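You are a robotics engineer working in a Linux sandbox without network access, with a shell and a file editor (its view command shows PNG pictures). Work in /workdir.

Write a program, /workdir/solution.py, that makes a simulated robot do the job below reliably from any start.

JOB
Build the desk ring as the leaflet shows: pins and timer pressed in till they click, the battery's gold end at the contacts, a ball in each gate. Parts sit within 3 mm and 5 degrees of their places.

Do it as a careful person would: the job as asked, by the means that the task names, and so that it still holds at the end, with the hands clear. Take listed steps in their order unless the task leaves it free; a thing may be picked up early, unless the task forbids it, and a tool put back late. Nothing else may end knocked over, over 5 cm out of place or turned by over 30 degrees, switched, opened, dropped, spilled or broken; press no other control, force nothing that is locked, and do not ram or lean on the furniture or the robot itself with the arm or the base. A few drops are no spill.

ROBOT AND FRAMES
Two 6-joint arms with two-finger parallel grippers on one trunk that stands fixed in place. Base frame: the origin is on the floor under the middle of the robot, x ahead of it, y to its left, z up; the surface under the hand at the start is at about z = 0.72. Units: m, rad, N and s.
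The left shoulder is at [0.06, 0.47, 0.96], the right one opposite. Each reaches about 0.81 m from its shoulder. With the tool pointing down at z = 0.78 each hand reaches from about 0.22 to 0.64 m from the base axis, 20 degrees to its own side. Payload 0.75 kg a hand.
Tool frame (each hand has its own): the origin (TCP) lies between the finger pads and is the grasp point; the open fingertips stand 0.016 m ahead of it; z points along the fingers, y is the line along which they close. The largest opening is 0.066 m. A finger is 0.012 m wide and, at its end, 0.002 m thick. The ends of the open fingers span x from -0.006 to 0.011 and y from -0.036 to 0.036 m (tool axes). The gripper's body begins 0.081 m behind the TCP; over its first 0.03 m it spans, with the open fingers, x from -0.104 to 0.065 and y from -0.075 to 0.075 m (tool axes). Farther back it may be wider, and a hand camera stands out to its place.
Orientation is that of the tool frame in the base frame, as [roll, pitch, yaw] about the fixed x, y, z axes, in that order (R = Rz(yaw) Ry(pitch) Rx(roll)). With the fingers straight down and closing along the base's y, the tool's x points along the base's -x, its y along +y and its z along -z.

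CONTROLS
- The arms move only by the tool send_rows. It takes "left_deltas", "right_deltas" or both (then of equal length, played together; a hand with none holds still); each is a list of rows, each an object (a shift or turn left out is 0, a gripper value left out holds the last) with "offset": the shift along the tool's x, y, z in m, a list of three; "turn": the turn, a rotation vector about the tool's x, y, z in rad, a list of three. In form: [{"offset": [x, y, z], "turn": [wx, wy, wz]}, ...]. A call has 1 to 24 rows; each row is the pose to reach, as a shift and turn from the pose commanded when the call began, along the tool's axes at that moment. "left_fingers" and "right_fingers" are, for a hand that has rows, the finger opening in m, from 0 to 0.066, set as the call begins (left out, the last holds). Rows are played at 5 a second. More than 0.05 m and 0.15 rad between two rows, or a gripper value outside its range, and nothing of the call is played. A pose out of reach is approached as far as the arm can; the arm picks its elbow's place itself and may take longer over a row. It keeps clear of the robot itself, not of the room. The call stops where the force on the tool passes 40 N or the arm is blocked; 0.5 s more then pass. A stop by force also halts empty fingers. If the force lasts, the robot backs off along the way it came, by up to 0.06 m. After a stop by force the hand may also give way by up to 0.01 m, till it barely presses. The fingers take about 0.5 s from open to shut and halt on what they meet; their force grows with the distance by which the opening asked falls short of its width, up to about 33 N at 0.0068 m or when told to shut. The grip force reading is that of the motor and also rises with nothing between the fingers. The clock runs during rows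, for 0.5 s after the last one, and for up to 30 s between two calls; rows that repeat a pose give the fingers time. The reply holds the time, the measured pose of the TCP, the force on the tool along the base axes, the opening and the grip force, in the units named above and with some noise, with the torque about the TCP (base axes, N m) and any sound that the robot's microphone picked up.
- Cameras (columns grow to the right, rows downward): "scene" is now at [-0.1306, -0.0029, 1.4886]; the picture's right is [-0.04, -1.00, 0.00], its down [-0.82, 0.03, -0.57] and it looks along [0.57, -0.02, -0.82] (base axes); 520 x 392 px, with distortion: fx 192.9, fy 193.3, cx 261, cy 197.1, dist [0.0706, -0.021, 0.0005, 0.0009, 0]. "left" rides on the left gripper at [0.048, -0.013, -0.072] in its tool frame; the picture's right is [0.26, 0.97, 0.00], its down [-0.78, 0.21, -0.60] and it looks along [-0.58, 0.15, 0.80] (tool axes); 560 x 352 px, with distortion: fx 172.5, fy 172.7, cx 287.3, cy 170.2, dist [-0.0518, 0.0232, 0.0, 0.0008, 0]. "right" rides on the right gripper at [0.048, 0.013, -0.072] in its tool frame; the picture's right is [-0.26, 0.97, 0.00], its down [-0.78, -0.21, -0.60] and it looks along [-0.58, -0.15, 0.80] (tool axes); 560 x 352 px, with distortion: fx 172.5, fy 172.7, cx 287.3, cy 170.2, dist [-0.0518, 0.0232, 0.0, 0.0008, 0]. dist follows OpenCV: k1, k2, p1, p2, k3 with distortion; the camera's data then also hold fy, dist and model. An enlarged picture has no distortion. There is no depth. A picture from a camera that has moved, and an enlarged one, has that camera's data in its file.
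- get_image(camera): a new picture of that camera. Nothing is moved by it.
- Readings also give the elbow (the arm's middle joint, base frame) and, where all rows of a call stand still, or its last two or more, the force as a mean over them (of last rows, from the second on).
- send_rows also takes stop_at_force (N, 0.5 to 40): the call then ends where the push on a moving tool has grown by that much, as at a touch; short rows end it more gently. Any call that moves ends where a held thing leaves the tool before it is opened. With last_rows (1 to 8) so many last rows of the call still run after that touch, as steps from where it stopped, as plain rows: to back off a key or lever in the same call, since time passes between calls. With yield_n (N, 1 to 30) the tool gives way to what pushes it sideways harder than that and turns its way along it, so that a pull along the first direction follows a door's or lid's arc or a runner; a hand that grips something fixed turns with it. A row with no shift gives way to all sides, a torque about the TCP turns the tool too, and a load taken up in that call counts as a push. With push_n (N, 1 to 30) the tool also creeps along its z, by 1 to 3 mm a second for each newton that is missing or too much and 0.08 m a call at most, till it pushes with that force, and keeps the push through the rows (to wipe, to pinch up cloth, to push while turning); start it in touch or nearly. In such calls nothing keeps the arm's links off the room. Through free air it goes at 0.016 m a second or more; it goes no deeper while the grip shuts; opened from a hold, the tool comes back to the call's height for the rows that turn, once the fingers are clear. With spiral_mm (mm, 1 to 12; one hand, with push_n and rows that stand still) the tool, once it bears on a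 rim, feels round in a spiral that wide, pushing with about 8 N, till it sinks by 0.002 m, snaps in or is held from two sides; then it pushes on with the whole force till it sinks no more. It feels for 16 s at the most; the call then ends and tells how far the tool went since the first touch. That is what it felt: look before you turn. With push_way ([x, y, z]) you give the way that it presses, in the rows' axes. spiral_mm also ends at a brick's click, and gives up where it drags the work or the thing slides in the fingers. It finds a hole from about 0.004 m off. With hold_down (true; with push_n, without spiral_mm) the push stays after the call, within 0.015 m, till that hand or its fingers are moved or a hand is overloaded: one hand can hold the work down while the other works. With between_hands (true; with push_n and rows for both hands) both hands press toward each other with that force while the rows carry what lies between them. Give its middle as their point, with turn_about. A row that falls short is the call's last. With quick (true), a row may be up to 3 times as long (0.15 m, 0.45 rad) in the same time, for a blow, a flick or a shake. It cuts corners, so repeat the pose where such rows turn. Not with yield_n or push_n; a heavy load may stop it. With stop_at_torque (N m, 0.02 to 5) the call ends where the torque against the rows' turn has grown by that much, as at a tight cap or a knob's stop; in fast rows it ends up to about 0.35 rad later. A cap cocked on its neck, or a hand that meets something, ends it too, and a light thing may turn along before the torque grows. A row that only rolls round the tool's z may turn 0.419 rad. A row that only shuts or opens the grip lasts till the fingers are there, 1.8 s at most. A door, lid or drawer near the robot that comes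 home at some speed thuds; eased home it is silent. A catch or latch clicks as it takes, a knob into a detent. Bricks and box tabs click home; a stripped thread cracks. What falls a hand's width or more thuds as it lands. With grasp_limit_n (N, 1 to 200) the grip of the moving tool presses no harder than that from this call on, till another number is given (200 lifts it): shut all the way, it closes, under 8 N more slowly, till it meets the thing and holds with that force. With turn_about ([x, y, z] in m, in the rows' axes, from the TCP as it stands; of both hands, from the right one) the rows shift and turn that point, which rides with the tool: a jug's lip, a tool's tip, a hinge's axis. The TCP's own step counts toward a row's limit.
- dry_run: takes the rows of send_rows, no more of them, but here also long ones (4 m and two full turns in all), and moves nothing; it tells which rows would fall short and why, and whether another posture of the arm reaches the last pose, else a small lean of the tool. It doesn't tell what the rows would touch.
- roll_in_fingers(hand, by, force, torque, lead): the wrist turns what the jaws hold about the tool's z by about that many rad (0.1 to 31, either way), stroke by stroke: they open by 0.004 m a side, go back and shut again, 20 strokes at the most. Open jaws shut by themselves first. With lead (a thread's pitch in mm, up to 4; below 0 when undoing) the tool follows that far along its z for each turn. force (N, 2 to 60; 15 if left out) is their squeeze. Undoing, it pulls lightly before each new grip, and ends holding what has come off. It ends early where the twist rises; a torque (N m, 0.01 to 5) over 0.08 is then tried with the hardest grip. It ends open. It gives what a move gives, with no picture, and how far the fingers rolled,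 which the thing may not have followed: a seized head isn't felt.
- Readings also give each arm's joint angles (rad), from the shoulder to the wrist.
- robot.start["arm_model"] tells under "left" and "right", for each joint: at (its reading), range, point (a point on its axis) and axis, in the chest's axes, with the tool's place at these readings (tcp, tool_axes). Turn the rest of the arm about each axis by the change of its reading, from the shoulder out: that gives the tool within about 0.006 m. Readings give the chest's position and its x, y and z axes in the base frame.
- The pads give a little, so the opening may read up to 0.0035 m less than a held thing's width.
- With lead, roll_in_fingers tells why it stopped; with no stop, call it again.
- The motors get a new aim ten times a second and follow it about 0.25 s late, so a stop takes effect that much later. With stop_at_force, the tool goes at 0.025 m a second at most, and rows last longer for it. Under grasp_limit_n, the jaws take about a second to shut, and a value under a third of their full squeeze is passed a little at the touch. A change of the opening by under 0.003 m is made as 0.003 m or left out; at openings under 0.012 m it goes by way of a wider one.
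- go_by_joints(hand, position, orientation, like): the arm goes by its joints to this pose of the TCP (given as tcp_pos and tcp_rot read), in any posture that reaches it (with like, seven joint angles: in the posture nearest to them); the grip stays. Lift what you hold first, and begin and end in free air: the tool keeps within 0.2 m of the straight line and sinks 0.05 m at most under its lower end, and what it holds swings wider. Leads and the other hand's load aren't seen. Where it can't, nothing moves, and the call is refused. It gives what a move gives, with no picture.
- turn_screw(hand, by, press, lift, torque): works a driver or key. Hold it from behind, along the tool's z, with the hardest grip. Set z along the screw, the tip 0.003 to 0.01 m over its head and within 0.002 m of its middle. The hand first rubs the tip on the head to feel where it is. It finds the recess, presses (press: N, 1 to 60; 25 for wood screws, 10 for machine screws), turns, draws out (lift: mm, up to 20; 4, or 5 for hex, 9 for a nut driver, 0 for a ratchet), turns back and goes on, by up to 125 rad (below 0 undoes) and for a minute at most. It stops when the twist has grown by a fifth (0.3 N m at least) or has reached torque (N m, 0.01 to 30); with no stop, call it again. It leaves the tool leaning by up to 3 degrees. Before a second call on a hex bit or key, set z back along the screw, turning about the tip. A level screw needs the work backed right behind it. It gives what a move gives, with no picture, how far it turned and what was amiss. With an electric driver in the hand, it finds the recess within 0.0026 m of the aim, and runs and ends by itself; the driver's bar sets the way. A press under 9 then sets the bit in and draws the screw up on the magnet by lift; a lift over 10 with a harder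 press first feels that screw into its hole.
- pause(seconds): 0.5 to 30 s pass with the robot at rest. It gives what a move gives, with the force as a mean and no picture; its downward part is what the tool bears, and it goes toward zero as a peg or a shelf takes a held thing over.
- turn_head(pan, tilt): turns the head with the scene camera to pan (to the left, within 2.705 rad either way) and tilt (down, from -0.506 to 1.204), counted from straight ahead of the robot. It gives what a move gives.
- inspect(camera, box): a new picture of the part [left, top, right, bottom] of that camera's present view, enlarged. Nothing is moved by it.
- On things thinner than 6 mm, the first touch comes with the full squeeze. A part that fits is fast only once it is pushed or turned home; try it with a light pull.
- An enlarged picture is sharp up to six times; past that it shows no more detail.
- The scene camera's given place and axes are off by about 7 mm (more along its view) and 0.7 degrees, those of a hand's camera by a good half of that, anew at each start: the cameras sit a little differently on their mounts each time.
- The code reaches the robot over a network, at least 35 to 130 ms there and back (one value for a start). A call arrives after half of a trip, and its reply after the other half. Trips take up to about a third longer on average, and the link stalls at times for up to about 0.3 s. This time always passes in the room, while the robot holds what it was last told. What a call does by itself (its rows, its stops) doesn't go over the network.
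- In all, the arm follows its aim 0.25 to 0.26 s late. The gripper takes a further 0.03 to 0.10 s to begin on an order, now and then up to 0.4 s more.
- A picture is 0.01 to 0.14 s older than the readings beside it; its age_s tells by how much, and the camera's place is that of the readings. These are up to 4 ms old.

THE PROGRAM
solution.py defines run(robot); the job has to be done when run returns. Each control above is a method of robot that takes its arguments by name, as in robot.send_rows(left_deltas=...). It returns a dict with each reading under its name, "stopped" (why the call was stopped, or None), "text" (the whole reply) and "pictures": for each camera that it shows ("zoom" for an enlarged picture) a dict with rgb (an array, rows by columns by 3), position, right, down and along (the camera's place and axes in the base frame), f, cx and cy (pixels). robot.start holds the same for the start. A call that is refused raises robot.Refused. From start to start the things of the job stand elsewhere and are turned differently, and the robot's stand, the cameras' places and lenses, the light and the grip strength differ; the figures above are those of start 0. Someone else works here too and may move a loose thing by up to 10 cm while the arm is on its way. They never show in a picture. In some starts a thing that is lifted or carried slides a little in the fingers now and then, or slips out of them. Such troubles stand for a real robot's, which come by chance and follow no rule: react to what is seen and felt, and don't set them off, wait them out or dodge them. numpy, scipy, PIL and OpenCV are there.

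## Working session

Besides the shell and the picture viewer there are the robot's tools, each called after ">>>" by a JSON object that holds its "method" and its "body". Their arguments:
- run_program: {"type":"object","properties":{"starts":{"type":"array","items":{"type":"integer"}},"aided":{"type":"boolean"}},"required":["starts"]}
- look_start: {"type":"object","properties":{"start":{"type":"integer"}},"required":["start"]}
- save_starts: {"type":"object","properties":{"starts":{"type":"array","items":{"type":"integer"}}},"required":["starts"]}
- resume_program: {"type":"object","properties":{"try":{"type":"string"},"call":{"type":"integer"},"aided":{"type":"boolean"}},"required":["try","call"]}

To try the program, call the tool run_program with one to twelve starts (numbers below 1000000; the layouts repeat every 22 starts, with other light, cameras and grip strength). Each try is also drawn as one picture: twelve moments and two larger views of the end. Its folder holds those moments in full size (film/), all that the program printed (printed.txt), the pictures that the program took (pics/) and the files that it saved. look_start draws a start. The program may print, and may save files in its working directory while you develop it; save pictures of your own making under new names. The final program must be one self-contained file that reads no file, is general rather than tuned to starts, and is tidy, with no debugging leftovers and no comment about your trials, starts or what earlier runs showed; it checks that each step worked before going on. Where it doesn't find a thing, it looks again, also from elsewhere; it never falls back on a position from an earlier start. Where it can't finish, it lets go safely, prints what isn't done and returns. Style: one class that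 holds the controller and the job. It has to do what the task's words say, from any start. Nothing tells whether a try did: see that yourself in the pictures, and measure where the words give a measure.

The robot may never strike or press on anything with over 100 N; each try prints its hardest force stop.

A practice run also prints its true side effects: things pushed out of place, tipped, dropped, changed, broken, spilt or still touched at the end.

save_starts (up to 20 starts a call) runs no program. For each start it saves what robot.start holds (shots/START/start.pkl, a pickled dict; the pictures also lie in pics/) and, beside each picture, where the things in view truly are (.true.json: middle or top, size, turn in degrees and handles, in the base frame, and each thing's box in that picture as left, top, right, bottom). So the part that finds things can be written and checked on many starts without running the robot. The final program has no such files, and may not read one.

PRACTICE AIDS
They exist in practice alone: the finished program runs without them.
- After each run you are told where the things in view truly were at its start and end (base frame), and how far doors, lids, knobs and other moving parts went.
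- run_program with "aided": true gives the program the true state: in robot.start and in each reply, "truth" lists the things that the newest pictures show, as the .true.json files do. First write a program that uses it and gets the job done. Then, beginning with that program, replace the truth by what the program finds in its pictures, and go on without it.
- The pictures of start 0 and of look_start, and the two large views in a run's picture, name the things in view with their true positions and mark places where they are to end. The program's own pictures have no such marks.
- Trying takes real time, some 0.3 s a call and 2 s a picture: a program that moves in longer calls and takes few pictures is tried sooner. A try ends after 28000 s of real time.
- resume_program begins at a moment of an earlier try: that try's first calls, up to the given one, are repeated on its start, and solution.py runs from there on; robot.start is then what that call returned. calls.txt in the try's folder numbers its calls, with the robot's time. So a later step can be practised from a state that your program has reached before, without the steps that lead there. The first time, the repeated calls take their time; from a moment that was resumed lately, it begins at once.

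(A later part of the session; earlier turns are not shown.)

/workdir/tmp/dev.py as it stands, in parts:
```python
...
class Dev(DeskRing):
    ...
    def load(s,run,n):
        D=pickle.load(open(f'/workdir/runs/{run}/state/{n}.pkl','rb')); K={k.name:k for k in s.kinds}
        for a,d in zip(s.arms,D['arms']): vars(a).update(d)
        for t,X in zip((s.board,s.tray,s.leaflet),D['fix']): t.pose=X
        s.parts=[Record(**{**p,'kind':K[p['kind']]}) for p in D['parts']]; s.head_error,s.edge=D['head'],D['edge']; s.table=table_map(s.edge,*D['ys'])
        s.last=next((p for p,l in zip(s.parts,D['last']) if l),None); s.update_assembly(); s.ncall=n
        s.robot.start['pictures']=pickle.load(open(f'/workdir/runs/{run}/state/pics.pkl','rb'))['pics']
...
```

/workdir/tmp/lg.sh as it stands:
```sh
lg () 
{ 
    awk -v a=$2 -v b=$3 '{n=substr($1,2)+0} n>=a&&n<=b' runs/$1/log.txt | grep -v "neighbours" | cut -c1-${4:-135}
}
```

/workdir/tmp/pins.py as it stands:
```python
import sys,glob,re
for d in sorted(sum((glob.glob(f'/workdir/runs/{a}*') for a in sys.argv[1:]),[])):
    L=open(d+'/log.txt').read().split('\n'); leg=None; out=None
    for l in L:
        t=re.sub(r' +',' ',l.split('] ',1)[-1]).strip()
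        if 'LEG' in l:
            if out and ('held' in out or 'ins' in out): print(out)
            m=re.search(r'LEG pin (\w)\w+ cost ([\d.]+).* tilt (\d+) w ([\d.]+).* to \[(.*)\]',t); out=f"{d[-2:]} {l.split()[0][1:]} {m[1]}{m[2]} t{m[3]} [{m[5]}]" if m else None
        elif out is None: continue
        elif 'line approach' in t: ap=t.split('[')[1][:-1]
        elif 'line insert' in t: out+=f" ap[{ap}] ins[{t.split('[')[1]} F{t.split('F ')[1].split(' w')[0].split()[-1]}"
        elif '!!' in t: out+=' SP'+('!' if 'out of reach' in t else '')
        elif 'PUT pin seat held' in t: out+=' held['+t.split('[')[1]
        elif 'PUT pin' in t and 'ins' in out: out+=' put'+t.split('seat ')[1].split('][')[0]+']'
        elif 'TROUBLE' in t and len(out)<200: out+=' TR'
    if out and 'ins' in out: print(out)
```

```bash
cd /workdir && . tmp/lg.sh && lg 026_start31 288 306 150; echo; lg 026_start31 412 434 150; echo; lg 026_start36 438 480 130; echo; lg 026_start39 528 552 150
```

```text
[289 110s]   line take [-1.9  2.1 -5.5][-0.3  0.   0.3] F [ 3.5  0.2 -2.2] w14.5 
[291 110s]   travel right [346.  108.1 829.1] [-2.2  0.4 -5.9][-0.7  0.4 -0. ]
[293 111s]   fit#90 > pin q0.82 n146 [-0.8 -0.3  2.2][-0.1  0.1  0. ]
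[293 111s]   fit#91 fixture board q0.40 n711 [ 5.5 -3.2  2.1][-0.2  0.  -0.7]
[293 111s] TROUBLE the board is not where it was 
[295 112s]   travel right [347.6 106.5 826.9] [-1.5 -1.1 -7.3][-0.4  0.2 -0.1]
[297 112s]   fit#92 > pin q0.77 n146 [-0.  0.  0.][0. 0. 0.]
[297 113s]   fit#93 fixture board q0.63 n900 [ 4.1 -2.1  2.8][-0.4 -0.6 -0.5]
[298 113s]   line approach [ 1.  -0.7  0.2][ 0.3  0.2 -0. ] F [-1.8 -3.3  1.2] w14.5 
[299 113s]   line insert [-0.6  0.1 -0.3][ 0.   0.1 -0. ] F [-2.4 -7.7  3.2] w14.5 None
[301 113s]   fit#94 > pin q0.78 n104 [ 0.5  0.2 -0. ][ 1.  -1.6  0. ]
[301 113s]   fit#95 fixture board q0.53 n299 [0.6 1.  1.1][-0.1  0.1  0.6]
[301 113s] PUT pin seat held [0.1 0.5 7.6][ 0.7 -2.1 -0.6]
[303 113s]   line let_go [ 0.5 -0.9 -7. ][-0.7  0.4 -0.4] F [-0.2 -0.9 -2.1] w20.5 
[305 114s]   fit#96 > pin q0.73 n140 [-0.1 -1.4  0.1][-0.   0.6 -7.8]
[305 114s]   fit#97 fixture board q0.62 n581 [-1.3 -2.   1.5][-0.4 -0.5 -0.6]
[305 114s] PUT pin seat 2 [ 0.1 -0.   7.7][ 0.8 -1.2  7.2]

[413 154s]   travel left [ 300.  600. 1030.] [-0.3  0.8 -4. ][-0.2  0.8 -0.1]
[414 154s]   travel right [ 383.1 -423.3  806.8] [ 1.6 -1.   0.7][-0.  -0.4  0.1]
[416 154s]   fit#127 > timer q0.10 n282 [-10.3  -0.2   0. ][ 0.1 -0.1  9.2]
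[416 155s]   fit#128 > timer q0.11 n266 [-12.1 -12.6   0.1][ 3.7 -2.3  8. ]
[416 155s]   fit#129 > timer q0.10 n282 [-11.3  -0.2   0. ][ 1.6 -1.2  8.7]
[416 155s]   fit#130 > timer q0.11 n267 [ -8.8 -10.6   0.1][ 3.3 -1.7  8.2]
[416 156s]   fit#131 > timer q0.10 n282 [-8.  -0.1  0. ][ 1.6 -0.9  8.8]
[416 156s] TROUBLE a timer is not where it was 
[417 156s]   travel right [ 300. -600. 1030.] [ 1.8  1.  -5.4][ 0.5  1.1 -0.1]
[428 161s] SURVEY edge 0.345 board [458.5  10. ] -89 missing [] [('batt', 379, 315, 719), ('ball', 363, -269, 728), ('ball', 374, -187, 728), ('time',
[428 161s] LEG timer right cost 2.8 from [ 390.1 -487.   720. ] tilt 30 w 36.0 hold [ 6.3  0.  26.8] skew [0. 0. 0.] to [490.1  10.9 736.3]
[429 161s]   travel right [ 389.3 -493.2  806.8] [ 1.6 -0.1  2.3][-0.3 -0.2  0.3]
[431 162s]   fit#132 > timer q0.93 n252 [-6.9  2.5 -1.7][0.7 1.1 0.2]
[432 162s]   line approach [-0.  -0.6  1.5][-0.2 -0.   0.2] F [-3.6  1.4  2.2] w50.2 
[434 162s]   line take [ 0.3 -0.8 -2.1][0.1 0.2 0.1] F [ 1.  -0.4 -3.2] w35.0 

[438 195s]   !! send_rows False heard: snap
[438 195s]   bear 8 [-0.  -0.5  1.7][-0. -0. -0.] F [ 1.4  1.1 18.6]
[439 195s]   line press [-0.8 -1.3 -2.5][-0.4  0.2 -0.1] F [-0.8  0.  -3.1] w0.0 
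[440 196s]   travel right [ 300. -600. 1030.] [-0.4  0.  -5.5][ 0.3  0.8 -0.2]
[441 196s]   travel left [469.1 112.2 818.3] [-1.9  0.6 -2.9][ 0.1  0.8 -0.1]
[443 196s]   fit#158 > pin q0.70 n148 [-0.1 -0.3  1.2][1.1 0.3 4.1]
[443 197s]   fit#159 fixture board q0.63 n598 [-0.6  0.4 -0.3][-0.1  0.  -0.4]
[444 197s]   line approach [-2.6 -1.3 -2.8][-0.2  1.  -0. ] F [ 0.9 -1.   2.2] w0.0 
[445 197s]   line approach [-2.2 -0.4 -7. ][-0.   1.   0.1] F [-0.1  0.5 -2.2] w0.0 
[446 197s]   line approach [-1.6 -1.3 -3.3][-0.1  0.8 -0. ] F [ 1.5 -1.3  0.9] w0.0 
[447 197s]   line press [-2.3 -2.5  0. ][-0.2  0.7 -0. ] F [ 0.  -0.5  9.2] w0.0 [-0. -0. -2.]
[448 197s]   bear 4 [-2.5 -5.   6.1][-0.8  0.3 -0.2] F [ 2.  -4.1 16.5]
[449 197s]   bear 8 [-2.9 -5.5  5.8][-0.9  0.4 -0.2] F [ 1.8 -2.1 19.6]
[450 197s]   line press [-4.9 -0.7 -7.5][0.  1.2 0.1] F [-0.5  0.4 -2.6] w0.0 
[450 197s] TROUBLE the pin did not click 
[452 197s]   travel left [ 300.  600. 1030.] [ 1.6  0.8 -5.9][-0.4  1.3 -0.2]
[463 199s] SURVEY edge 0.243 board [370.5  10.4] -89 missing [] [('batt', 312, 386, 720), ('time', 276, -364, 727), ('pin', 469, 1
[465 199s]   travel left [469.1 111.6 819.5] [-0.9 -1.3 -2.1][-0.   0.2  0.1]
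[467 200s]   fit#160 > pin q0.74 n148 [ 1.   0.2 -0. ][-0.4 -1.1 -1.9]
[467 200s]   fit#161 fixture board q0.68 n538 [ 0.6 -1.4  0.6][ 0.1 -0.2  0.4]
[468 200s]   line approach [ 0.3 -0.7 -0.1][ 0.1 -0.   0.1] F [ 1.1 -1.1  2.2] w0.0 
[469 201s]   line press [ 0.1 -0.2 -0.6][ 0.  -0.2  0.1] F [ 1.5 -2.6 10.3] w0.0 [-0. -0. -2.]
[470 201s]   bear 4 [ 0.2 -0.3  4.9][-0.1 -0.2  0.1] F [-0.9 -0.4 12.6]
[471 201s]   !! send_rows False heard: snap
[471 201s]   bear 8 [0.2 0.4 1. ][ 0.  -0.   0.1] F [ 2.7 -1.8 15.5]
[472 201s]   line press [-1.4  1.7 -3.2][0.3 0.4 0.1] F [ 0.4 -0.5 -2.3] w0.0 
[474 201s]   travel left [268.7 108.2 821.1] [ 0.4  0.7 -2.7][ 0.4  0.1 -0.1]
[476 201s]   fit#162 > pin q0.78 n148 [-0.2 -2.5 -0.6][ 0.4 -0.1  3.7]
[476 202s]   fit#163 fixture board q0.63 n594 [-0.1 -1.7 -0.3][-0.1 -0.1  0.2]
[477 202s]   line approach [ 0.8 -0.6  0.6][-0.3 -0.3 -0.2] F [1.  0.1 1.1] w0.0 
[478 202s]   line press [ 0.1 -0.5 -0.1][-0.2 -0.1  0.1] F [ 1.4 -0.6  4.9] w0.0 [-0. -0. -2.]
[479 202s]   bear 4 [ 0.2 -0.6  6.3][-0.3 -0.1  0.1] F [ 0.2 -0.7 11. ]
[480 202s]   !! send_rows False heard: snap
[480 202s]   bear 8 [ 0.1 -0.2  1.8][-0.2  0.   0.1] F [ 0.4 -1.5 12.5]

[529 200s]   fit#185 > ball q0.80 n84 [0.3 0.4 0. ][ 0.1 -0.1 -3.8]
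[530 200s]   line approach [-0.3  0.8  0.7][0.1 0.1 0.3] F [-1.7 -1.   1.9] w30.3 
[532 200s]   line take [-0.6 -0.8 -2. ][-0.1  0.  -0.2] F [ 0.7 -0.6 -2.9] w14.3 
[533 200s]   travel right [470.7  37.5 835.2] [ 0.7 -0.7 -2.5][-0.5  0.1  0.3]
[535 200s]   fit#187 > ball q0.79 n55 [ 0.1  1.  -0.8][ 8.9 -0.   0. ]
[535 201s]   fit#188 fixture board q0.63 n623 [3.7 0.5 0.5][ 0.  -0.1  0. ]
[536 201s]   !! send_rows False right hand out of reach, approached as far as the arm can: row 7 (row 7: joint 2 at its end (1 is at the shoulder); sh
[536 201s]   line approach [-0.6 -0.4  7.6][ 1.3 -0.5  0.1] F [0.6 1.3 1.6] w14.3 
[536 201s] TROUBLE something is in the way of the right hand 
[538 201s]   line travel [-2.7 -2.8 -2.1][0.7 0.  0.3] F [-0.9  0.7 -2.4] w14.3 
[541 201s]   travel right [474.6  38.1 836.5] [ 2.  -1.1  7. ][ 0.6 -0.6  0. ]
[543 201s]   fit#189 > ball q0.91 n57 [0.2 0.1 1.4][-0.  0.  0.]
[543 202s]   fit#190 fixture board q0.41 n525 [-0.5  0.3  0.4][ 0.   0.  -0.1]
[544 202s]   line approach [-0.3 -0.8 -0.4][-0.3  0.2 -0. ] F [-4.  -4.3  0.9] w14.3 
[545 202s]   line insert [-0.2  0.2  0.6][ 0.1 -0.1 -0.1] F [1.3 1.9 0.6] w14.3 None
[547 202s]   line let_go [-1.  -1.5 -4.9][-0.5  0.4  0.2] F [-0.7 -1.5 -1.7] w20.2 
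[549 202s]   fit#191 > ball q0.88 n55 [-0.6 -0.4 -0.7][-0.1 -0.   0.1]
[549 202s]   fit#192 fixture board q0.48 n498 [-0.7 -0.1  0.2][ 0.1 -0.  -0. ]
[549 202s] PUT ball seat 0 [ 0.1 -0.3 -1.1][-0.2  0.   0.1]
[550 203s]   travel right [ 300. -600. 1030.] [ 2.9 -0.3 -5.2][ 0.3  0.8 -0.1]
```

```bash
cd /workdir && for n in "fixture board" "fixture tray" "> ball" "> pin" "> battery" "> timer" "> coil" "> gate" "> gre"; do echo -n "$n: "; cat runs/02[4-6]*/log.txt | sed 's/fit#[0-9]* \(part\|hold\) /fit# > /' | grep "fit#[0-9]* $n" | grep -o " q[0-9.]*" | cut -c3-5 | sort | uniq -c | awk '{printf "%s:%s ",$2,$1}'; echo; done; grep -h "fixture board q0.[0-3]" runs/02[4-6]*/log.txt
```

```text
fixture board: 0.4:9 0.5:73 0.6:362 0.7:674 0.8:48 
fixture tray: 0.6:2 0.7:20 0.8:9 0.9:4 
> ball: 0.0:1 0.2:6 0.3:4 0.4:5 0.5:3 0.6:8 0.7:15 0.8:15 0.9:21 
> pin: 0.0:20 0.1:67 0.2:40 0.3:84 0.4:40 0.5:35 0.6:121 0.7:206 0.8:43 0.9:1 
> battery: 0.6:13 0.7:18 0.8:8 
> timer: 0.1:5 0.3:1 0.4:3 0.6:7 0.7:12 0.8:19 0.9:6 
> coil: 0.0:6 0.4:1 0.5:1 0.6:67 0.7:68 0.8:3 
> gate: 0.0:1 0.5:2 0.6:37 0.7:84 0.8:9 0.9:2 
> gre: 0.0:1 0.2:1 0.3:2 0.4:4 0.5:13 0.6:68 0.7:99 0.8:25 
```

View /workdir/tmp/m.png

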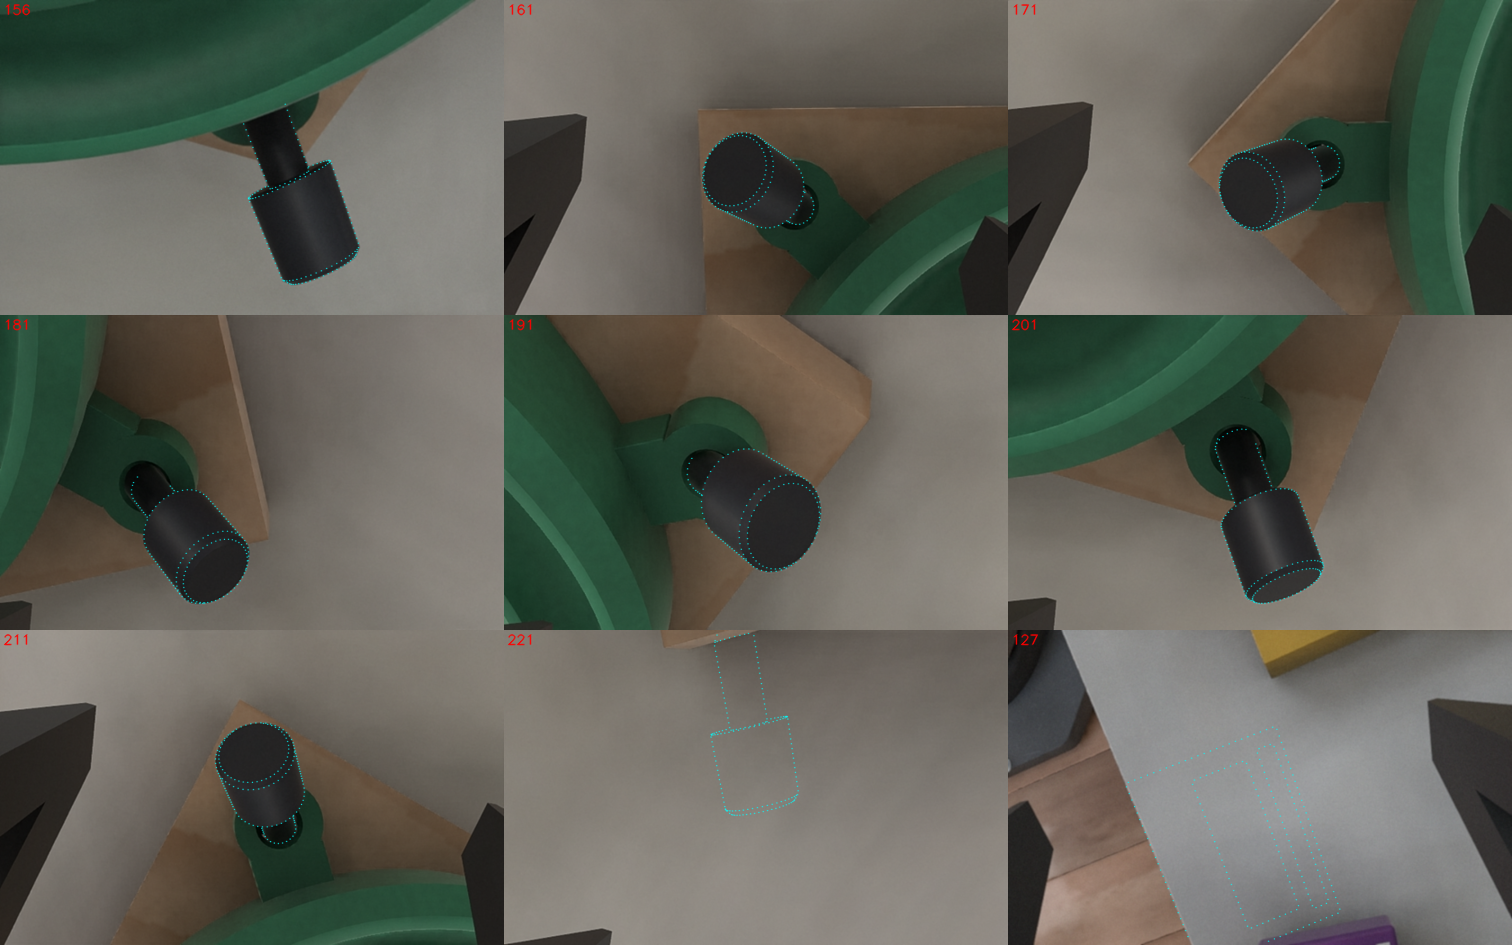

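>>> {"method": "run_program", "body": {"starts": [41,38,40,29,30], "aided": true}}

```text
start 41: the program ran to its end; ended at 880 s after 489 calls; force stops 0; side effects: none; picture: runs/027_start41/film.png
truly, at the start (base frame, m): ring board middle [0.536, -0.006, 0.732], turned -86.0 degrees; coil block middle [0.649, -0.234, 0.743], turned -108.0 degrees; gate block middle [0.559, -0.261, 0.735], turned -179.0 degrees; coil block middle [0.705, -0.373, 0.743], turned 141.0 degrees; gate block middle [0.546, -0.376, 0.735], turned -3.0 degrees; grey ring curve middle [0.407, 0.362, 0.734], turned 35.0 degrees; green ring curve middle [0.566, 0.268, 0.734], turned -126.0 degrees; grey ring curve middle [0.404, 0.208, 0.734], turned -36.0 degrees; green ring curve middle [0.65, 0.434, 0.734], turned 5.0 degrees; runner ball middle [0.414, -0.188, 0.748], turned 172.0 degrees; runner ball middle [0.417, -0.31, 0.748], turned 132.0 degrees; battery pack middle [0.538, 0.425, 0.729], turned 111.0 degrees; ring pin middle [0.521, -0.207, 0.728], turned 115.0 degrees; ring pin middle [0.463, -0.234, 0.74], turned -90.0 degrees; ring pin middle [0.464, -0.282, 0.74], turned -90.0 degrees; ring pin middle [0.464, -0.33, 0.74], turned -90.0 degrees
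truly, at the end (base frame, m): ring board middle [0.456, -0.012, 0.732], turned -92.0 degrees; coil block middle [0.552, -0.014, 0.757], turned -91.0 degrees; gate block middle [0.458, 0.085, 0.749], turned -1.0 degrees; coil block middle [0.358, -0.009, 0.757], turned 88.0 degrees; gate block middle [0.452, -0.109, 0.749], turned 178.0 degrees; grey ring curve middle [0.534, -0.095, 0.748], turned -137.0 degrees; green ring curve middle [0.372, -0.09, 0.748], turned 134.0 degrees; grey ring curve middle [0.377, 0.071, 0.748], turned 43.0 degrees; green ring curve middle [0.538, 0.067, 0.748], turned -47.0 degrees; runner ball middle [0.452, -0.109, 0.76], turned 134.0 degrees; runner ball middle [0.458, 0.086, 0.76], turned -89.0 degrees; battery pack middle [0.422, -0.011, 0.743], turned -92.0 degrees; ring pin middle [0.559, 0.086, 0.742], turned 73.0 degrees; ring pin middle [0.352, -0.109, 0.742], turned -35.0 degrees; ring pin middle [0.358, 0.092, 0.743], turned -159.0 degrees; ring pin middle [0.553, -0.115, 0.742], turned 167.0 degrees
309 Looking again: the pin has not found its hole.
346 Looking again: the pin did not click.
The desk ring is built.
calls 489 cpu 144 MB 595 undone []

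start 38: the program ran to its end; ended at 785 s after 444 calls; force stops 0; side effects: none; picture: runs/027_start38/film.png
truly, at the start (base frame, m): ring board middle [0.495, 0.0, 0.732], turned -90.0 degrees; coil block middle [0.544, -0.285, 0.743], turned -12.0 degrees; gate block middle [0.545, -0.199, 0.735], turned -148.0 degrees; coil block middle [0.657, -0.28, 0.743], turned 161.0 degrees; gate block middle [0.513, -0.389, 0.735], turned -154.0 degrees; grey ring curve middle [0.468, 0.218, 0.734], turned -60.0 degrees; green ring curve middle [0.394, 0.364, 0.734], turned -180.0 degrees; grey ring curve middle [0.59, 0.22, 0.734], turned 92.0 degrees; green ring curve middle [0.638, 0.388, 0.734], turned -43.0 degrees; runner ball middle [0.326, -0.238, 0.728], turned -81.0 degrees; runner ball middle [0.378, -0.276, 0.748], turned -140.0 degrees; battery pack middle [0.407, 0.451, 0.729], turned 110.0 degrees; ring pin middle [0.42, -0.185, 0.74], turned -90.0 degrees; ring pin middle [0.42, -0.233, 0.74], turned -90.0 degrees; ring pin middle [0.42, -0.281, 0.74], turned -90.0 degrees; ring pin middle [0.376, -0.471, 0.728], turned -55.0 degrees
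truly, at the end (base frame, m): ring board middle [0.417, -0.006, 0.732], turned -90.0 degrees; coil block middle [0.32, -0.005, 0.757], turned -90.0 degrees; gate block middle [0.416, -0.103, 0.749], turned 180.0 degrees; coil block middle [0.514, -0.007, 0.757], turned -91.0 degrees; gate block middle [0.418, 0.091, 0.748], turned 180.0 degrees; grey ring curve middle [0.497, -0.087, 0.748], turned -136.0 degrees; green ring curve middle [0.336, -0.086, 0.748], turned 134.0 degrees; grey ring curve middle [0.338, 0.075, 0.748], turned 45.0 degrees; green ring curve middle [0.499, 0.073, 0.748], turned -46.0 degrees; runner ball middle [0.418, 0.091, 0.76], turned 166.0 degrees; runner ball middle [0.416, -0.103, 0.76], turned 7.0 degrees; battery pack middle [0.383, -0.007, 0.743], turned -91.0 degrees; ring pin middle [0.318, 0.095, 0.742], turned 173.0 degrees; ring pin middle [0.519, 0.093, 0.742], turned 167.0 degrees; ring pin middle [0.316, -0.106, 0.742], turned 16.0 degrees; ring pin middle [0.517, -0.108, 0.742], turned -82.0 degrees
The desk ring is built.
calls 444 cpu 140 MB 593 undone []

start 40: the program ran to its end; ended at 824 s after 460 calls; force stops 0; side effects: none; picture: runs/027_start40/film.png
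truly, at the start (base frame, m): ring board middle [0.458, 0.006, 0.732], turned 5.0 degrees; coil block middle [0.609, -0.298, 0.743], turned 28.0 degrees; gate block middle [0.55, -0.201, 0.735], turned -167.0 degrees; coil block middle [0.619, -0.419, 0.743], turned -145.0 degrees; gate block middle [0.482, -0.312, 0.735], turned -2.0 degrees; grey ring curve middle [0.32, 0.24, 0.734], turned -89.0 degrees; green ring curve middle [0.439, 0.229, 0.734], turned -102.0 degrees; grey ring curve middle [0.557, 0.242, 0.734], turned 90.0 degrees; green ring curve middle [0.454, 0.41, 0.734], turned -23.0 degrees; runner ball middle [0.271, -0.234, 0.728], turned -162.0 degrees; runner ball middle [0.252, -0.293, 0.728], turned 140.0 degrees; battery pack middle [0.338, 0.378, 0.729], turned 17.0 degrees; ring pin middle [0.398, -0.179, 0.74], turned -89.0 degrees; ring pin middle [0.398, -0.227, 0.74], turned -89.0 degrees; ring pin middle [0.399, -0.275, 0.74], turned -89.0 degrees; ring pin middle [0.41, -0.464, 0.728], turned 23.0 degrees
truly, at the end (base frame, m): ring board middle [0.372, 0.009, 0.732], turned 2.0 degrees; coil block middle [0.369, 0.107, 0.757], turned -178.0 degrees; gate block middle [0.469, 0.012, 0.748], turned -88.0 degrees; coil block middle [0.375, -0.088, 0.757], turned 2.0 degrees; gate block middle [0.276, 0.006, 0.749], turned -88.0 degrees; grey ring curve middle [0.45, 0.092, 0.748], turned -44.0 degrees; green ring curve middle [0.289, 0.088, 0.748], turned 47.0 degrees; grey ring curve middle [0.294, -0.073, 0.748], turned 137.0 degrees; green ring curve middle [0.456, -0.069, 0.748], turned -133.0 degrees; runner ball middle [0.275, 0.006, 0.76], turned -82.0 degrees; battery pack middle [0.374, -0.025, 0.743], turned 2.0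 degrees; ring pin middle [0.476, -0.088, 0.742], turned -92.0 degrees; ring pin middle [0.275, -0.094, 0.742], turned -18.0 degrees; ring pin middle [0.269, 0.107, 0.742], turned 178.0 degrees; ring pin middle [0.47, 0.113, 0.742], turned -122.0 degrees; lap timer middle [0.371, 0.041, 0.749], turned 2.0 degrees
105 Looking again: a gate block is not where it was.
The desk ring is built.
calls 460 cpu 131 MB 504 undone []

start 29: the program ran to its end; ended at 1043 s after 570 calls; force stops 0; side effects: none; picture: runs/027_start29/film.png
truly, at the start (base frame, m): ring board middle [0.445, 0.0, 0.732], turned -90.0 degrees; coil block middle [0.352, -0.457, 0.743], turned 67.0 degrees; gate block middle [0.568, -0.179, 0.735], turned 79.0 degrees; coil block middle [0.529, -0.274, 0.743], turned -166.0 degrees; gate block middle [0.515, -0.366, 0.735], turned 25.0 degrees; grey ring curve middle [0.294, 0.219, 0.734], turned 124.0 degrees; green ring curve middle [0.424, 0.258, 0.734], turned -89.0 degrees; grey ring curve middle [0.58, 0.246, 0.734], turned 66.0 degrees; green ring curve middle [0.481, 0.422, 0.734], turned 42.0 degrees; runner ball middle [0.305, -0.202, 0.748], turned -109.0 degrees; runner ball middle [0.346, -0.291, 0.748], turned -89.0 degrees; battery pack middle [0.274, 0.104, 0.729], turned 160.0 degrees; ring pin middle [0.416, -0.166, 0.728], turned -61.0 degrees; ring pin middle [0.37, -0.233, 0.74], turned -90.0 degrees; ring pin middle [0.413, -0.243, 0.728], turned 71.0 degrees; ring pin middle [0.443, -0.44, 0.728], turned 114.0 degrees
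truly, at the end (base frame, m): ring board middle [0.375, -0.006, 0.732], turned -91.0 degrees; coil block middle [0.472, -0.008, 0.757], turned -91.0 degrees; gate block middle [0.373, -0.103, 0.749], turned 179.0 degrees; coil block middle [0.278, -0.004, 0.757], turned -91.0 degrees; gate block middle [0.377, 0.09, 0.748], turned 179.0 degrees; grey ring curve middle [0.296, 0.076, 0.748], turned 44.0 degrees; green ring curve middle [0.457, 0.073, 0.748], turned -46.0 degrees; grey ring curve middle [0.454, -0.088, 0.748], turned -136.0 degrees; green ring curve middle [0.293, -0.085, 0.748], turned 134.0 degrees; runner ball middle [0.373, -0.103, 0.76], turned -118.0 degrees; runner ball middle [0.377, 0.091, 0.76], turned -106.0 degrees; battery pack middle [0.341, -0.006, 0.743], turned -91.0 degrees; ring pin middle [0.272, -0.105, 0.742], turned 6.0 degrees; ring pin middle [0.276, 0.096, 0.742], turned 175.0 degrees; ring pin middle [0.473, -0.109, 0.742], turned -27.0 degrees; lap timer middle [0.407, -0.007, 0.748], turned -91.0 degrees
The desk ring is built.
calls 570 cpu 224 MB 596 undone []

start 30: the program ran to its end; ended at 976 s after 522 calls; force stops 0; side effects: none; picture: runs/027_start30/film.png
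truly, at the start (base frame, m): ring board middle [0.408, -0.084, 0.732], turned 0.0 degrees; coil block middle [0.567, -0.299, 0.743], turned -83.0 degrees; gate block middle [0.488, -0.282, 0.735], turned -67.0 degrees; coil block middle [0.666, -0.421, 0.743], turned 103.0 degrees; gate block middle [0.561, -0.475, 0.735], turned -74.0 degrees; grey ring curve middle [0.323, 0.129, 0.734], turned -91.0 degrees; green ring curve middle [0.443, 0.128, 0.734], turned -96.0 degrees; grey ring curve middle [0.554, 0.125, 0.734], turned 85.0 degrees; green ring curve middle [0.435, 0.308, 0.734], turned -140.0 degrees; runner ball middle [0.311, -0.264, 0.748], turned 142.0 degrees; runner ball middle [0.35, -0.365, 0.748], turned 8.0 degrees; battery pack middle [0.304, 0.292, 0.729], turned 168.0 degrees; ring pin middle [0.424, -0.254, 0.728], turned -104.0 degrees; ring pin middle [0.408, -0.339, 0.728], turned -89.0 degrees; ring pin middle [0.543, -0.37, 0.728], turned -171.0 degrees; ring pin middle [0.463, -0.372, 0.728], turned 139.0 degrees
truly, at the end (base frame, m): ring board middle [0.373, -0.085, 0.732], turned -2.0 degrees; coil block middle [0.377, 0.012, 0.757], turned 178.0 degrees; gate block middle [0.276, -0.082, 0.749], turned 88.0 degrees; coil block middle [0.369, -0.182, 0.757], turned -2.0 degrees; gate block middle [0.47, -0.088, 0.749], turned -92.0 degrees; grey ring curve middle [0.456, -0.007, 0.748], turned -47.0 degrees; green ring curve middle [0.451, -0.168, 0.748], turned -137.0 degrees; grey ring curve middle [0.29, -0.162, 0.748], turned 133.0 degrees; green ring curve middle [0.296, -0.001, 0.748], turned 43.0 degrees; runner ball middle [0.277, -0.082, 0.76], turned -51.0 degrees; runner ball middle [0.47, -0.088, 0.76],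 turned 12.0 degrees; battery pack middle [0.372, -0.119, 0.743], turned -2.0 degrees; ring pin middle [0.477, 0.012, 0.742], turned 74.0 degrees; ring pin middle [0.276, 0.019, 0.742], turned -132.0 degrees; ring pin middle [0.269, -0.182, 0.742], turned 55.0 degrees; ring pin middle [0.47, -0.189, 0.742], turned -59.0 degrees
400 Looking again: the pin did not click.
The desk ring is built.
calls 522 cpu 171 MB 598 undone []
```

```bash
cd /workdir && . tmp/lg.sh && python tmp/pins.py 027 | cut -c1-170; lg 027_start41 303 316 130;  lg 027_start41 336 346 130; lg 027_start30 392 400 130
```

```text
29 233 r3.2 t15 [290.2 83.1 732.1] ap[-0.8 0.4 -2. ] ins[ 0.4 0.4 -0.5] F5.9] held[0.2 0.1 7.9] put2 [ 0.3 -0. 7.6]
29 253 r8.0 t53 [491.1 81.9 732.1] ap[-0.3 -1. -3.9] ins[ 1.2 -0.1 -1. ] F6.6] held[ 0.6 -0.2 8.1] put1 [0.7 0.2 7.9]
29 303 r8.0 t39 [ 380.1 -293.1 722.8] ap[ 0.4 -1.2 -2.7] ins[-0.5 -1.3 -4.2] F3.8] putNone [ 93.4 -175.7 -0.9]
29 319 r0.0 t0 [ 286.8 -117.1 732.1] ap[ 0.5 0.4 -1.8] ins[ 0.4 0.2 -1.5] F3.6] held[-0.7 -0.2 8.2] put3 [-0.6 -0.2 8.6]
29 431 r5.8 t46 [ 486.8 -119.5 732.1] ap[-1.3 -1.4 -4.2] ins[-0.5 -0.5 -0.7] F6.3] held[-0.1 -0.4 6.9] put0 [-0.2 0.3 6.3] SP SP SP SP
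30 220 r9.3 t45 [ 483. -189.3 732.1] ap[ 0.9 -0.7 -0.4] ins[ 0.2 -0.7 0.6] F5.4] held[ 0. -0.3 7.9] put3 [ 0.1 -0.4 8.1]
30 255 l7.5 t30 [488.6 11.5 732.1] ap[ 0.4 0.1 -0.2] ins[0.1 0.1 0.4] F3.7] held[ 0.1 -0.2 8.2] put0 [-0.2 0.7 8.5]
30 291 r7.0 t54 [ 283.6 -186.2 732.1] ap[ 0.5 0.4 -0.1] ins[0.7 0.1 0.7] F5.4] held[0.1 0.5 8.3] put2 [-0.3 -0.5 7.7]
30 324 r7.7 t46 [ 381.2 -431. 722.8] ap[ 1.4 -0.3 1.6] ins[2.8 0. 9.3] F21.4] SP putNone [-102.5 -241.9 -0.3]
30 340 r0.0 t1 [285.7 18.5 732.1] ap[-0.5 -0.7 -1.1] ins[ 0. -0.2 -0.2] F4.6] held[0.3 0.1 8. ] put1 [ 0.1 -0.1 7.9] SP SP SP TR put1 [-0.1 0.3 7.8] SP
38 219 r6.0 t15 [322.5 106.5 732.1] ap[ 0.1 0.1 -0.5] ins[ 0.4 -0.8 -1.1] F7.6] held[0.3 0.1 7.4] put2 [0.3 0.1 7.5]
38 238 r6.6 t0 [319.5 -92.1 732.1] ap[-0.3 -0.2 -0.3] ins[-0.4 -0.1 -0.6] F2.9] held[-0.3 -0.1 8.7] put3 [-0.3 -0.2 8.4]
38 255 r9.1 t45 [520.8 106.6 732.1] ap[ 0.1 -2.5 -2.7] ins[-0.2 -0.3 -0.7] F5.3] held[0.1 0.1 7.4] put1 [-1. -0.4 8.4]
38 273 r8.2 t30 [521. -96.4 732.1] ap[-0.7 -0.5 -2. ] ins[-1.2 0.4 -0.5] F4.9] held[-0.3 0.5 7.7] put0 [-0.4 0.4 7.9] SP SP SP SP
40 255 r0.2 t0 [475.5 -90.2 732.1] ap[-0.5 -1.4 -1.7] ins[ 0.1 -0.2 -0.7] F7.4] held[0. 0.4 7.5] put3 [-0.1 0.5 7.6]
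40 273 r0.2 t0 [274.1 -94.6 732.1] ap[-0.9 0.1 0.6] ins[-0.5 0.1 0.7] F6.5] held[-0.7 -0.1 7.8] put2 [-0.6 -0.2 9. ]
40 290 r1.9 t15 [268.7 106.9 732.1] ap[-0. -1.6 -3.3] ins[ 0.9 0.2 -0.2] F] held[-0.2 0.2 8.3] put1 [0.2 0.2 8.2]
40 323 r7.6 t46 [470.6 113.3 732.1] ap[-0. -1.1 -2.7] ins[ 0.5 -0.3 -0.4] F6.8] held[ 0.3 -0.3 7.6] put0 [-0.3 0.2 7.8] SP SP SP SP
41 222 r10.0 t23 [362.2 89.3 732.1] ap[-0.6 -0.3 0.6] ins[-0.1 -0.3 0.2] F4.1] held[ 0.1 -0.7 8.4] put2 [ 0.1 -0.7 8.6]
41 243 r11.1 t0 [ 360.5 -110. 732.1] ap[-0.3 -0.3 0.7] ins[-0.4 0.5 1.2] F4.6] held[-0.7 -0.3 8.9] put3 [-0.6 -0.1 9.2]
41 276 l12.9 t38 [562.9 86.3 732.1] ap[ 0.1 0.9 -1.5] ins[ 0.3 0.1 -1. ] F4.5] held[0.1 0.7 8.3] put1 [0.3 1.1 9. ]
41 296 r2.2 t15 [ 557.8 -116.2 732.1] ap[-1. 0.9 1.1] ins[1. 2.3 8.3] F10.9] SP TR ap[ 0.3 0.1 -0.2] ins[0.4 0.1 3.3] F8.7] SP put0 [0.2 0. 1. ] TR SP SP SP
[303 108s]   line take [ 0.9  1.2 -2.1][0.1 0.1 0.2] F [-0.6 -0.7 -2.8] w14.6 
[304 109s]   travel right [ 555.1 -114.6  832.2] [-0.9 -0.4 -0. ][ 0.   0.2 -0.1]
[306 109s]   fit#100 > pin q0.70 n99 [-2.1  1.2 -1.6][ 6.4 11.4  0.1]
[306 109s]   fit#101 fixture board q0.63 n302 [ 0.5 -1.   0.3][0.1 0.1 0.5]
[307 109s]   line approach [-1.   0.9  1.1][0.2 0.4 0.1] F [ 0.8 -0.3  1.2] w14.6 
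[308 109s]   line insert [1.  2.3 8.3][ 0.2 -0.7  0.1] F [-1.7  2.2 10.9] w14.4 [-0. -0. -2.]
[309 109s]   !! send_rows True the right : [-0.0062, 0.005, -0.0057] / stopped in row 2 (right hand): SANK; CM
[309 109s] TROUBLE the pin has not found its hole 
[311 110s]   line travel [-1.6 -1.7 -6.8][-0.4  0.6 -0.2] F [ 1.   1.8 -1.9] w14.4 
[314 110s]   travel right [ 559.1 -122.8  833. ] [-0.1 -1.  -3.2][-0.4  0.2  0.1]
[316 110s]   fit#102 > pin q0.49 n119 [0.5 4.7 8.7][21.8 -0.7 -0.4]
[316 111s]   fit#103 fixture board q0.69 n763 [0.7 0.8 0.7][ 0.1  0.3 -0. ]
[336 118s] SURVEY edge 0.349 board [460.4 -13.4] -91 missing [] [('batt', 539, 423, 720), ('time', 399, -433, 720), ('pin', 363, 8
[337 118s]   travel left [362.6  89.  821.1] [-4.6  0.2 -1.3][-0.2  0.3 -0.3]
[339 119s]   fit#106 > pin q0.59 n148 [-0.6  0.5 -0.3][-0.5  0.4  4.1]
[339 119s]   fit#107 fixture board q0.61 n427 [-0.7 -0.  -0.7][-0.1 -0.  -0.2]
[340 119s]   line approach [-5.2 -0.3 -1.4][-0.1  0.3  0.3] F [ 0.8 -0.5  2.4] w0.0 
[341 119s]   line approach [-4.5  0.9 -3.5][0.2 0.4 0.3] F [-0.9  0.3 -2. ] w0.0 
[342 119s]   line approach [-6.6 -0.6 -1.3][ 0.1  0.5 -0.1] F [-0.3  0.3  0.4] w0.0 
[343 119s]   line approach [-4.8  0.4 -3. ][ 0.   0.4 -0.1] F [ 0.8 -0.2 -1.6] w0.0 
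[344 119s]   line approach [-6.1 -0.6 -1.9][ 0.1  0.6 -0.1] F [ 1.2 -0.5  0.9] w0.0 
[345 119s]   line press [-6.3 -0.1 -1.1][-0.1  0.5  0. ] F [ 0.2 -1.4  8.8] w0.0 [-0. -0. -2.]
[346 119s]   line press [-6.6  0.8 -4.2][0.2 0.6 0.1] F [-0.2 -0.1 -1.8] w0.0 
[346 119s] TROUBLE the pin did not click 
[392 148s]   fit#129 > pin q0.63 n148 [ 3.3  3.5 -0.8][-0.  -0.1  1.4]
[392 148s]   fit#130 fixture board q0.66 n645 [ 3.6  3.6 -0.2][-0.1 -0.3  0.1]
[393 148s]   line approach [-0.4 -0.7 -1.9][-0.4  0.1 -0.2] F [-0.4  0.6  1.6] w0.0 
[394 148s]   line press [ 0.2 -0.9 -0.4][-0.1  0.  -0.2] F [-0.1 -1.9  8. ] w0.0 [-0. -0. -2.]
[395 148s]   bear 4 [ 2.2 -1.3  6.7][ 0.  -0.1 -0.3] F [ 0.6 -2.2 13.5]
[396 148s]   bear 8 [ 4.  -1.9  6. ][ 0.  -0.2  0. ] F [ 1.5 -2.6 19. ]
[397 148s]   bear 12 [ 4.7 -2.3  5.8][-0.1 -0.3  0. ] F [ 1.4 -2.4 23.4]
[398 148s]   bear 16 [ 5.3 -2.2  5.5][ 0.1 -0.5 -0.1] F [ 1.5 -4.1 28.6]
[399 148s]   bear 20 [ 5.7 -2.4  5.3][ 0.1 -0.5 -0.1] F [ 1.8 -5.2 33.8]
[400 148s]   line press [-0.3 -0.1 -4.7][-0.2  0.2 -0.2] F [-0.1  0.3 -1.7] w0.0 
[400 148s] TROUBLE the pin did not click 
```

```bash
cd /workdir && grep -n "travel left\|!!" runs/027_start41/log.txt | cut -c1-170 | sed -n 1,60p
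```

```text
10:[29 42s]   travel left [441.1 113.5 894. ] [-0.8 -2.  -1.8][-0.2  0.2  0.2]
11:[31 43s]   travel left [521.1 153.5 864. ] [ 0.6  0.8 -0.4][0.2 0.  0.2]
12:[33 43s]   travel left [421.1  23.5 864. ] [-0.  -0.1 -2.1][ 0.1  0.4 -0.1]
13:[36 43s]   travel left [461.1  93.5 874. ] [-0.3 -0.3 -4.5][0.3 0.2 0. ]
15:[39 44s]   travel left [ 300.  600. 1030.] [ 2.1  1.8 -4.5][-0.4  1.   0. ]
89:[122 53s]   travel left [396.8  74.6 824.3] [-0.5  1.2 -0.5][-0.   0.1 -0.3]
93:[129 54s]   travel left [463.9  85.1 824. ] [-0.6  0.3 -1.8][0.2 0.1 0.1]
103:[140 56s]   travel left [416.1 357.8 809. ] [ 0.9  0.2 -1.7][ 0.1  0.  -0.1]
107:[147 57s]   travel left [363.4 -99.1 823. ] [-1.5 -0.5 -3. ][0.3 0.1 0.1]
117:[157 58s]   travel left [ 300.  600. 1030.] [ 1.3  0.9 -5. ][-0.3  0.7 -0.1]
135:[175 60s]   travel left [404.3 201.1 810. ] [ 0.3 -2.1  0.5][ 0.1  0.2 -0. ]
139:[181 62s]   travel left [385.6  64.1 824. ] [ 0.6  0.4 -1. ][ 0.2  0.1 -0.1]
149:[191 63s]   travel left [638.  424.9 809.6] [1.  0.2 0.6][ 0.  -0.   0.2]
154:[197 64s]   travel left [527.6  71.5 823.6] [-1.2  2.4 -1.2][-0.   0.2  0.1]
164:[207 66s]   travel left [561.  266.5 809. ] [-0.5 -0.8 -2.6][-0.2  0.3  0.2]
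168:[213 66s]   travel left [379.3 -83.1 823. ] [-1.6 -0.1 -3.9][ 0.1  0.1 -0. ]
178:[224 74s]   travel left [ 300.  600. 1030.] [ 2.6  0.3 -5.3][-0.5  0.6  0. ]
237:[279 103s]   travel left [466.5 -41.1 811.6] [-0.   0.7 -1.4][ 0.3 -0.1 -0. ]
242:[286 104s]   travel left [563.1  95.8 827.9] [-1.  -0.1 -2.1][ 0.2 -0.1 -0.1]
255:[297 108s]   travel left [ 300.  600. 1030.] [-4.1  0.9 -3.2][-0.2  0.7  0. ]
267:[309 109s]   !! send_rows True the right : [-0.0062, 0.005, -0.0057] / stopped in row 2 (right hand): SANK; CM
275:[319 111s]   !! send_rows True the right : [-0.0004, 0.0024, -0.0069] / heard: snap / stopped in row 2 (right hand): SANK; CM
282:[337 118s]   travel left [362.6  89.  821.1] [-4.6  0.2 -1.3][-0.2  0.3 -0.3]
293:[347 119s]   travel left [ 300.  600. 1030.] [-3.7  0.  -5.9][-0.3  1.1  0.2]
295:[359 122s]   travel left [361.7  89.8 820.8] [-5.1 -0.8 -0.8][-0.4  0.4  0.1]
303:[367 123s]   !! send_rows False heard: snap
306:[369 123s]   travel left [ 300.  600. 1030.] [-3.4  0.4 -4.4][-0.3  1.3 -0.2]
313:[376 125s]   !! send_rows False heard: snap
317:[381 125s]   travel left [557.9  89.7 820.7] [-1.6 -1.5  4.9][-0.2 -0.3 -0.1]
323:[387 129s]   !! send_rows False heard: snap
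327:[390 129s]   travel left [ 300.  600. 1030.] [ 2.3  1.8 -5.1][-0.5  0.7 -0.2]
337:[402 130s]   !! send_rows False heard: snap
345:[409 131s]   travel left [539.9 420.3 806.6] [ 0.6 -0.2 -1.5][-0.2  0.   0.1]
349:[416 132s]   travel left [427.   -9.1 822.1] [-0.1  1.5 -2.1][ 0.1 -0.  -0.1]
359:[426 135s]   travel left [ 300.  600. 1030.] [ 0.6  1.6 -4.3][-0.7  0.9  0.1]
376:[446 137s]   travel left [440.8  45.4 814.8] [ 0.4 -0.3  0.1][-0.1  0.  -0.1]
380:[452 137s]   travel left [462.8  84.9 836.9] [-0.7  1.2 -3.2][0.2 0.1 0. ]
390:[462 139s]   travel left [ 300.  600. 1030.] [ 2.8  0.2 -5. ][-0.2  0.6  0. ]
```

```bash
cd /workdir && sed -n 285,299p runs/027_start41/calls.txt | cut -c1-250; . tmp/lg.sh; lg 027_start41 284 297; python - <<'E'
import pickle
s=pickle.load(open('shots/0/start.pkl','rb'))
for h in ('left','right'):
    m=s['arm_model'][h]
    print([j['range'] for j in (m['joints'] if 'joints' in m else m)])
E
```

```text
285 534.4 s send_rows
286 535.4 s send_rows
287 535.4 s inspect
288 535.5 s get_image
289 538.4 s send_rows
290 540.5 s send_rows
291 540.6 s inspect
292 540.6 s get_image
293 542.9 s send_rows
294 544.7 s send_rows
295 544.7 s inspect
296 544.8 s get_image
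297 550.4 s send_rows
298 553.8 s send_rows
299 553.8 s inspect
[284 104s]   line take [ 0.4  1.5 -4.8][ 0.6  0.3 -0.2] F [ 0.7 -0.9 -2.7] w14.3 
[286 104s]   travel left [563.1  95.8 827.9] [-1.  -0.1 -2.1][ 0.2 -0.1 -0.1]
[288 105s]   fit#91 > pin q0.75 n105 [0.1 1.  0.4][-0.2 -0.3  0. ]
[288 105s]   fit#92 fixture board q0.65 n633 [-0.  -0.4  1.5][-0.2  0.1 -0. ]
[289 105s]   line approach [ 0.1  0.9 -1.5][ 0.3 -0.3 -0.3] F [-4.3  1.6  1.8] w14.4 
[290 105s]   line insert [ 0.3  0.1 -1. ][ 0.2 -0.1  0.1] F [2.4 0.5 4.5] w14.4 [-0. -0. -2.]
[292 106s]   fit#93 > pin q0.73 n98 [-0.1 -0.4  0.3][-2.9  0.5  0. ]
[292 106s]   fit#94 fixture board q0.68 n517 [-0.6 -0.1  1. ][-0.4  0.2 -0.4]
[292 106s] PUT pin seat held [0.1 0.7 8.3][-2.5  0.3  0.5]
[294 106s]   line let_go [-0.2  1.2 -6.1][0.4 0.  0.1] F [ 5.5 -2.9 -2.3] w25.5 
[296 107s]   fit#95 > pin q0.66 n146 [0.3 0.5 0.1][-0.3  0.  -2.7]
[296 107s]   fit#96 fixture board q0.65 n591 [0.1 0.1 0.6][-0.4  0.3 -0. ]
[296 107s] PUT pin seat 1 [0.3 1.1 9. ][-2.3  0.1 -2.2]
[296 108s] LEG pin right cost 2.2 from [ 469.5 -331.3  722.6] tilt 15 w 15.6 hold [ 3.1  0.  40.1] skew [0. 0. 0.] to [ 557.8 -116.2  7
[297 108s]   travel left [ 300.  600. 1030.] [-4.1  0.9 -3.2][-0.2  0.7  0. ]Traceback (most recent call last):
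  File "<stdin>", line 5, in <module>
TypeError: string indices must be integers, not 'str'
```

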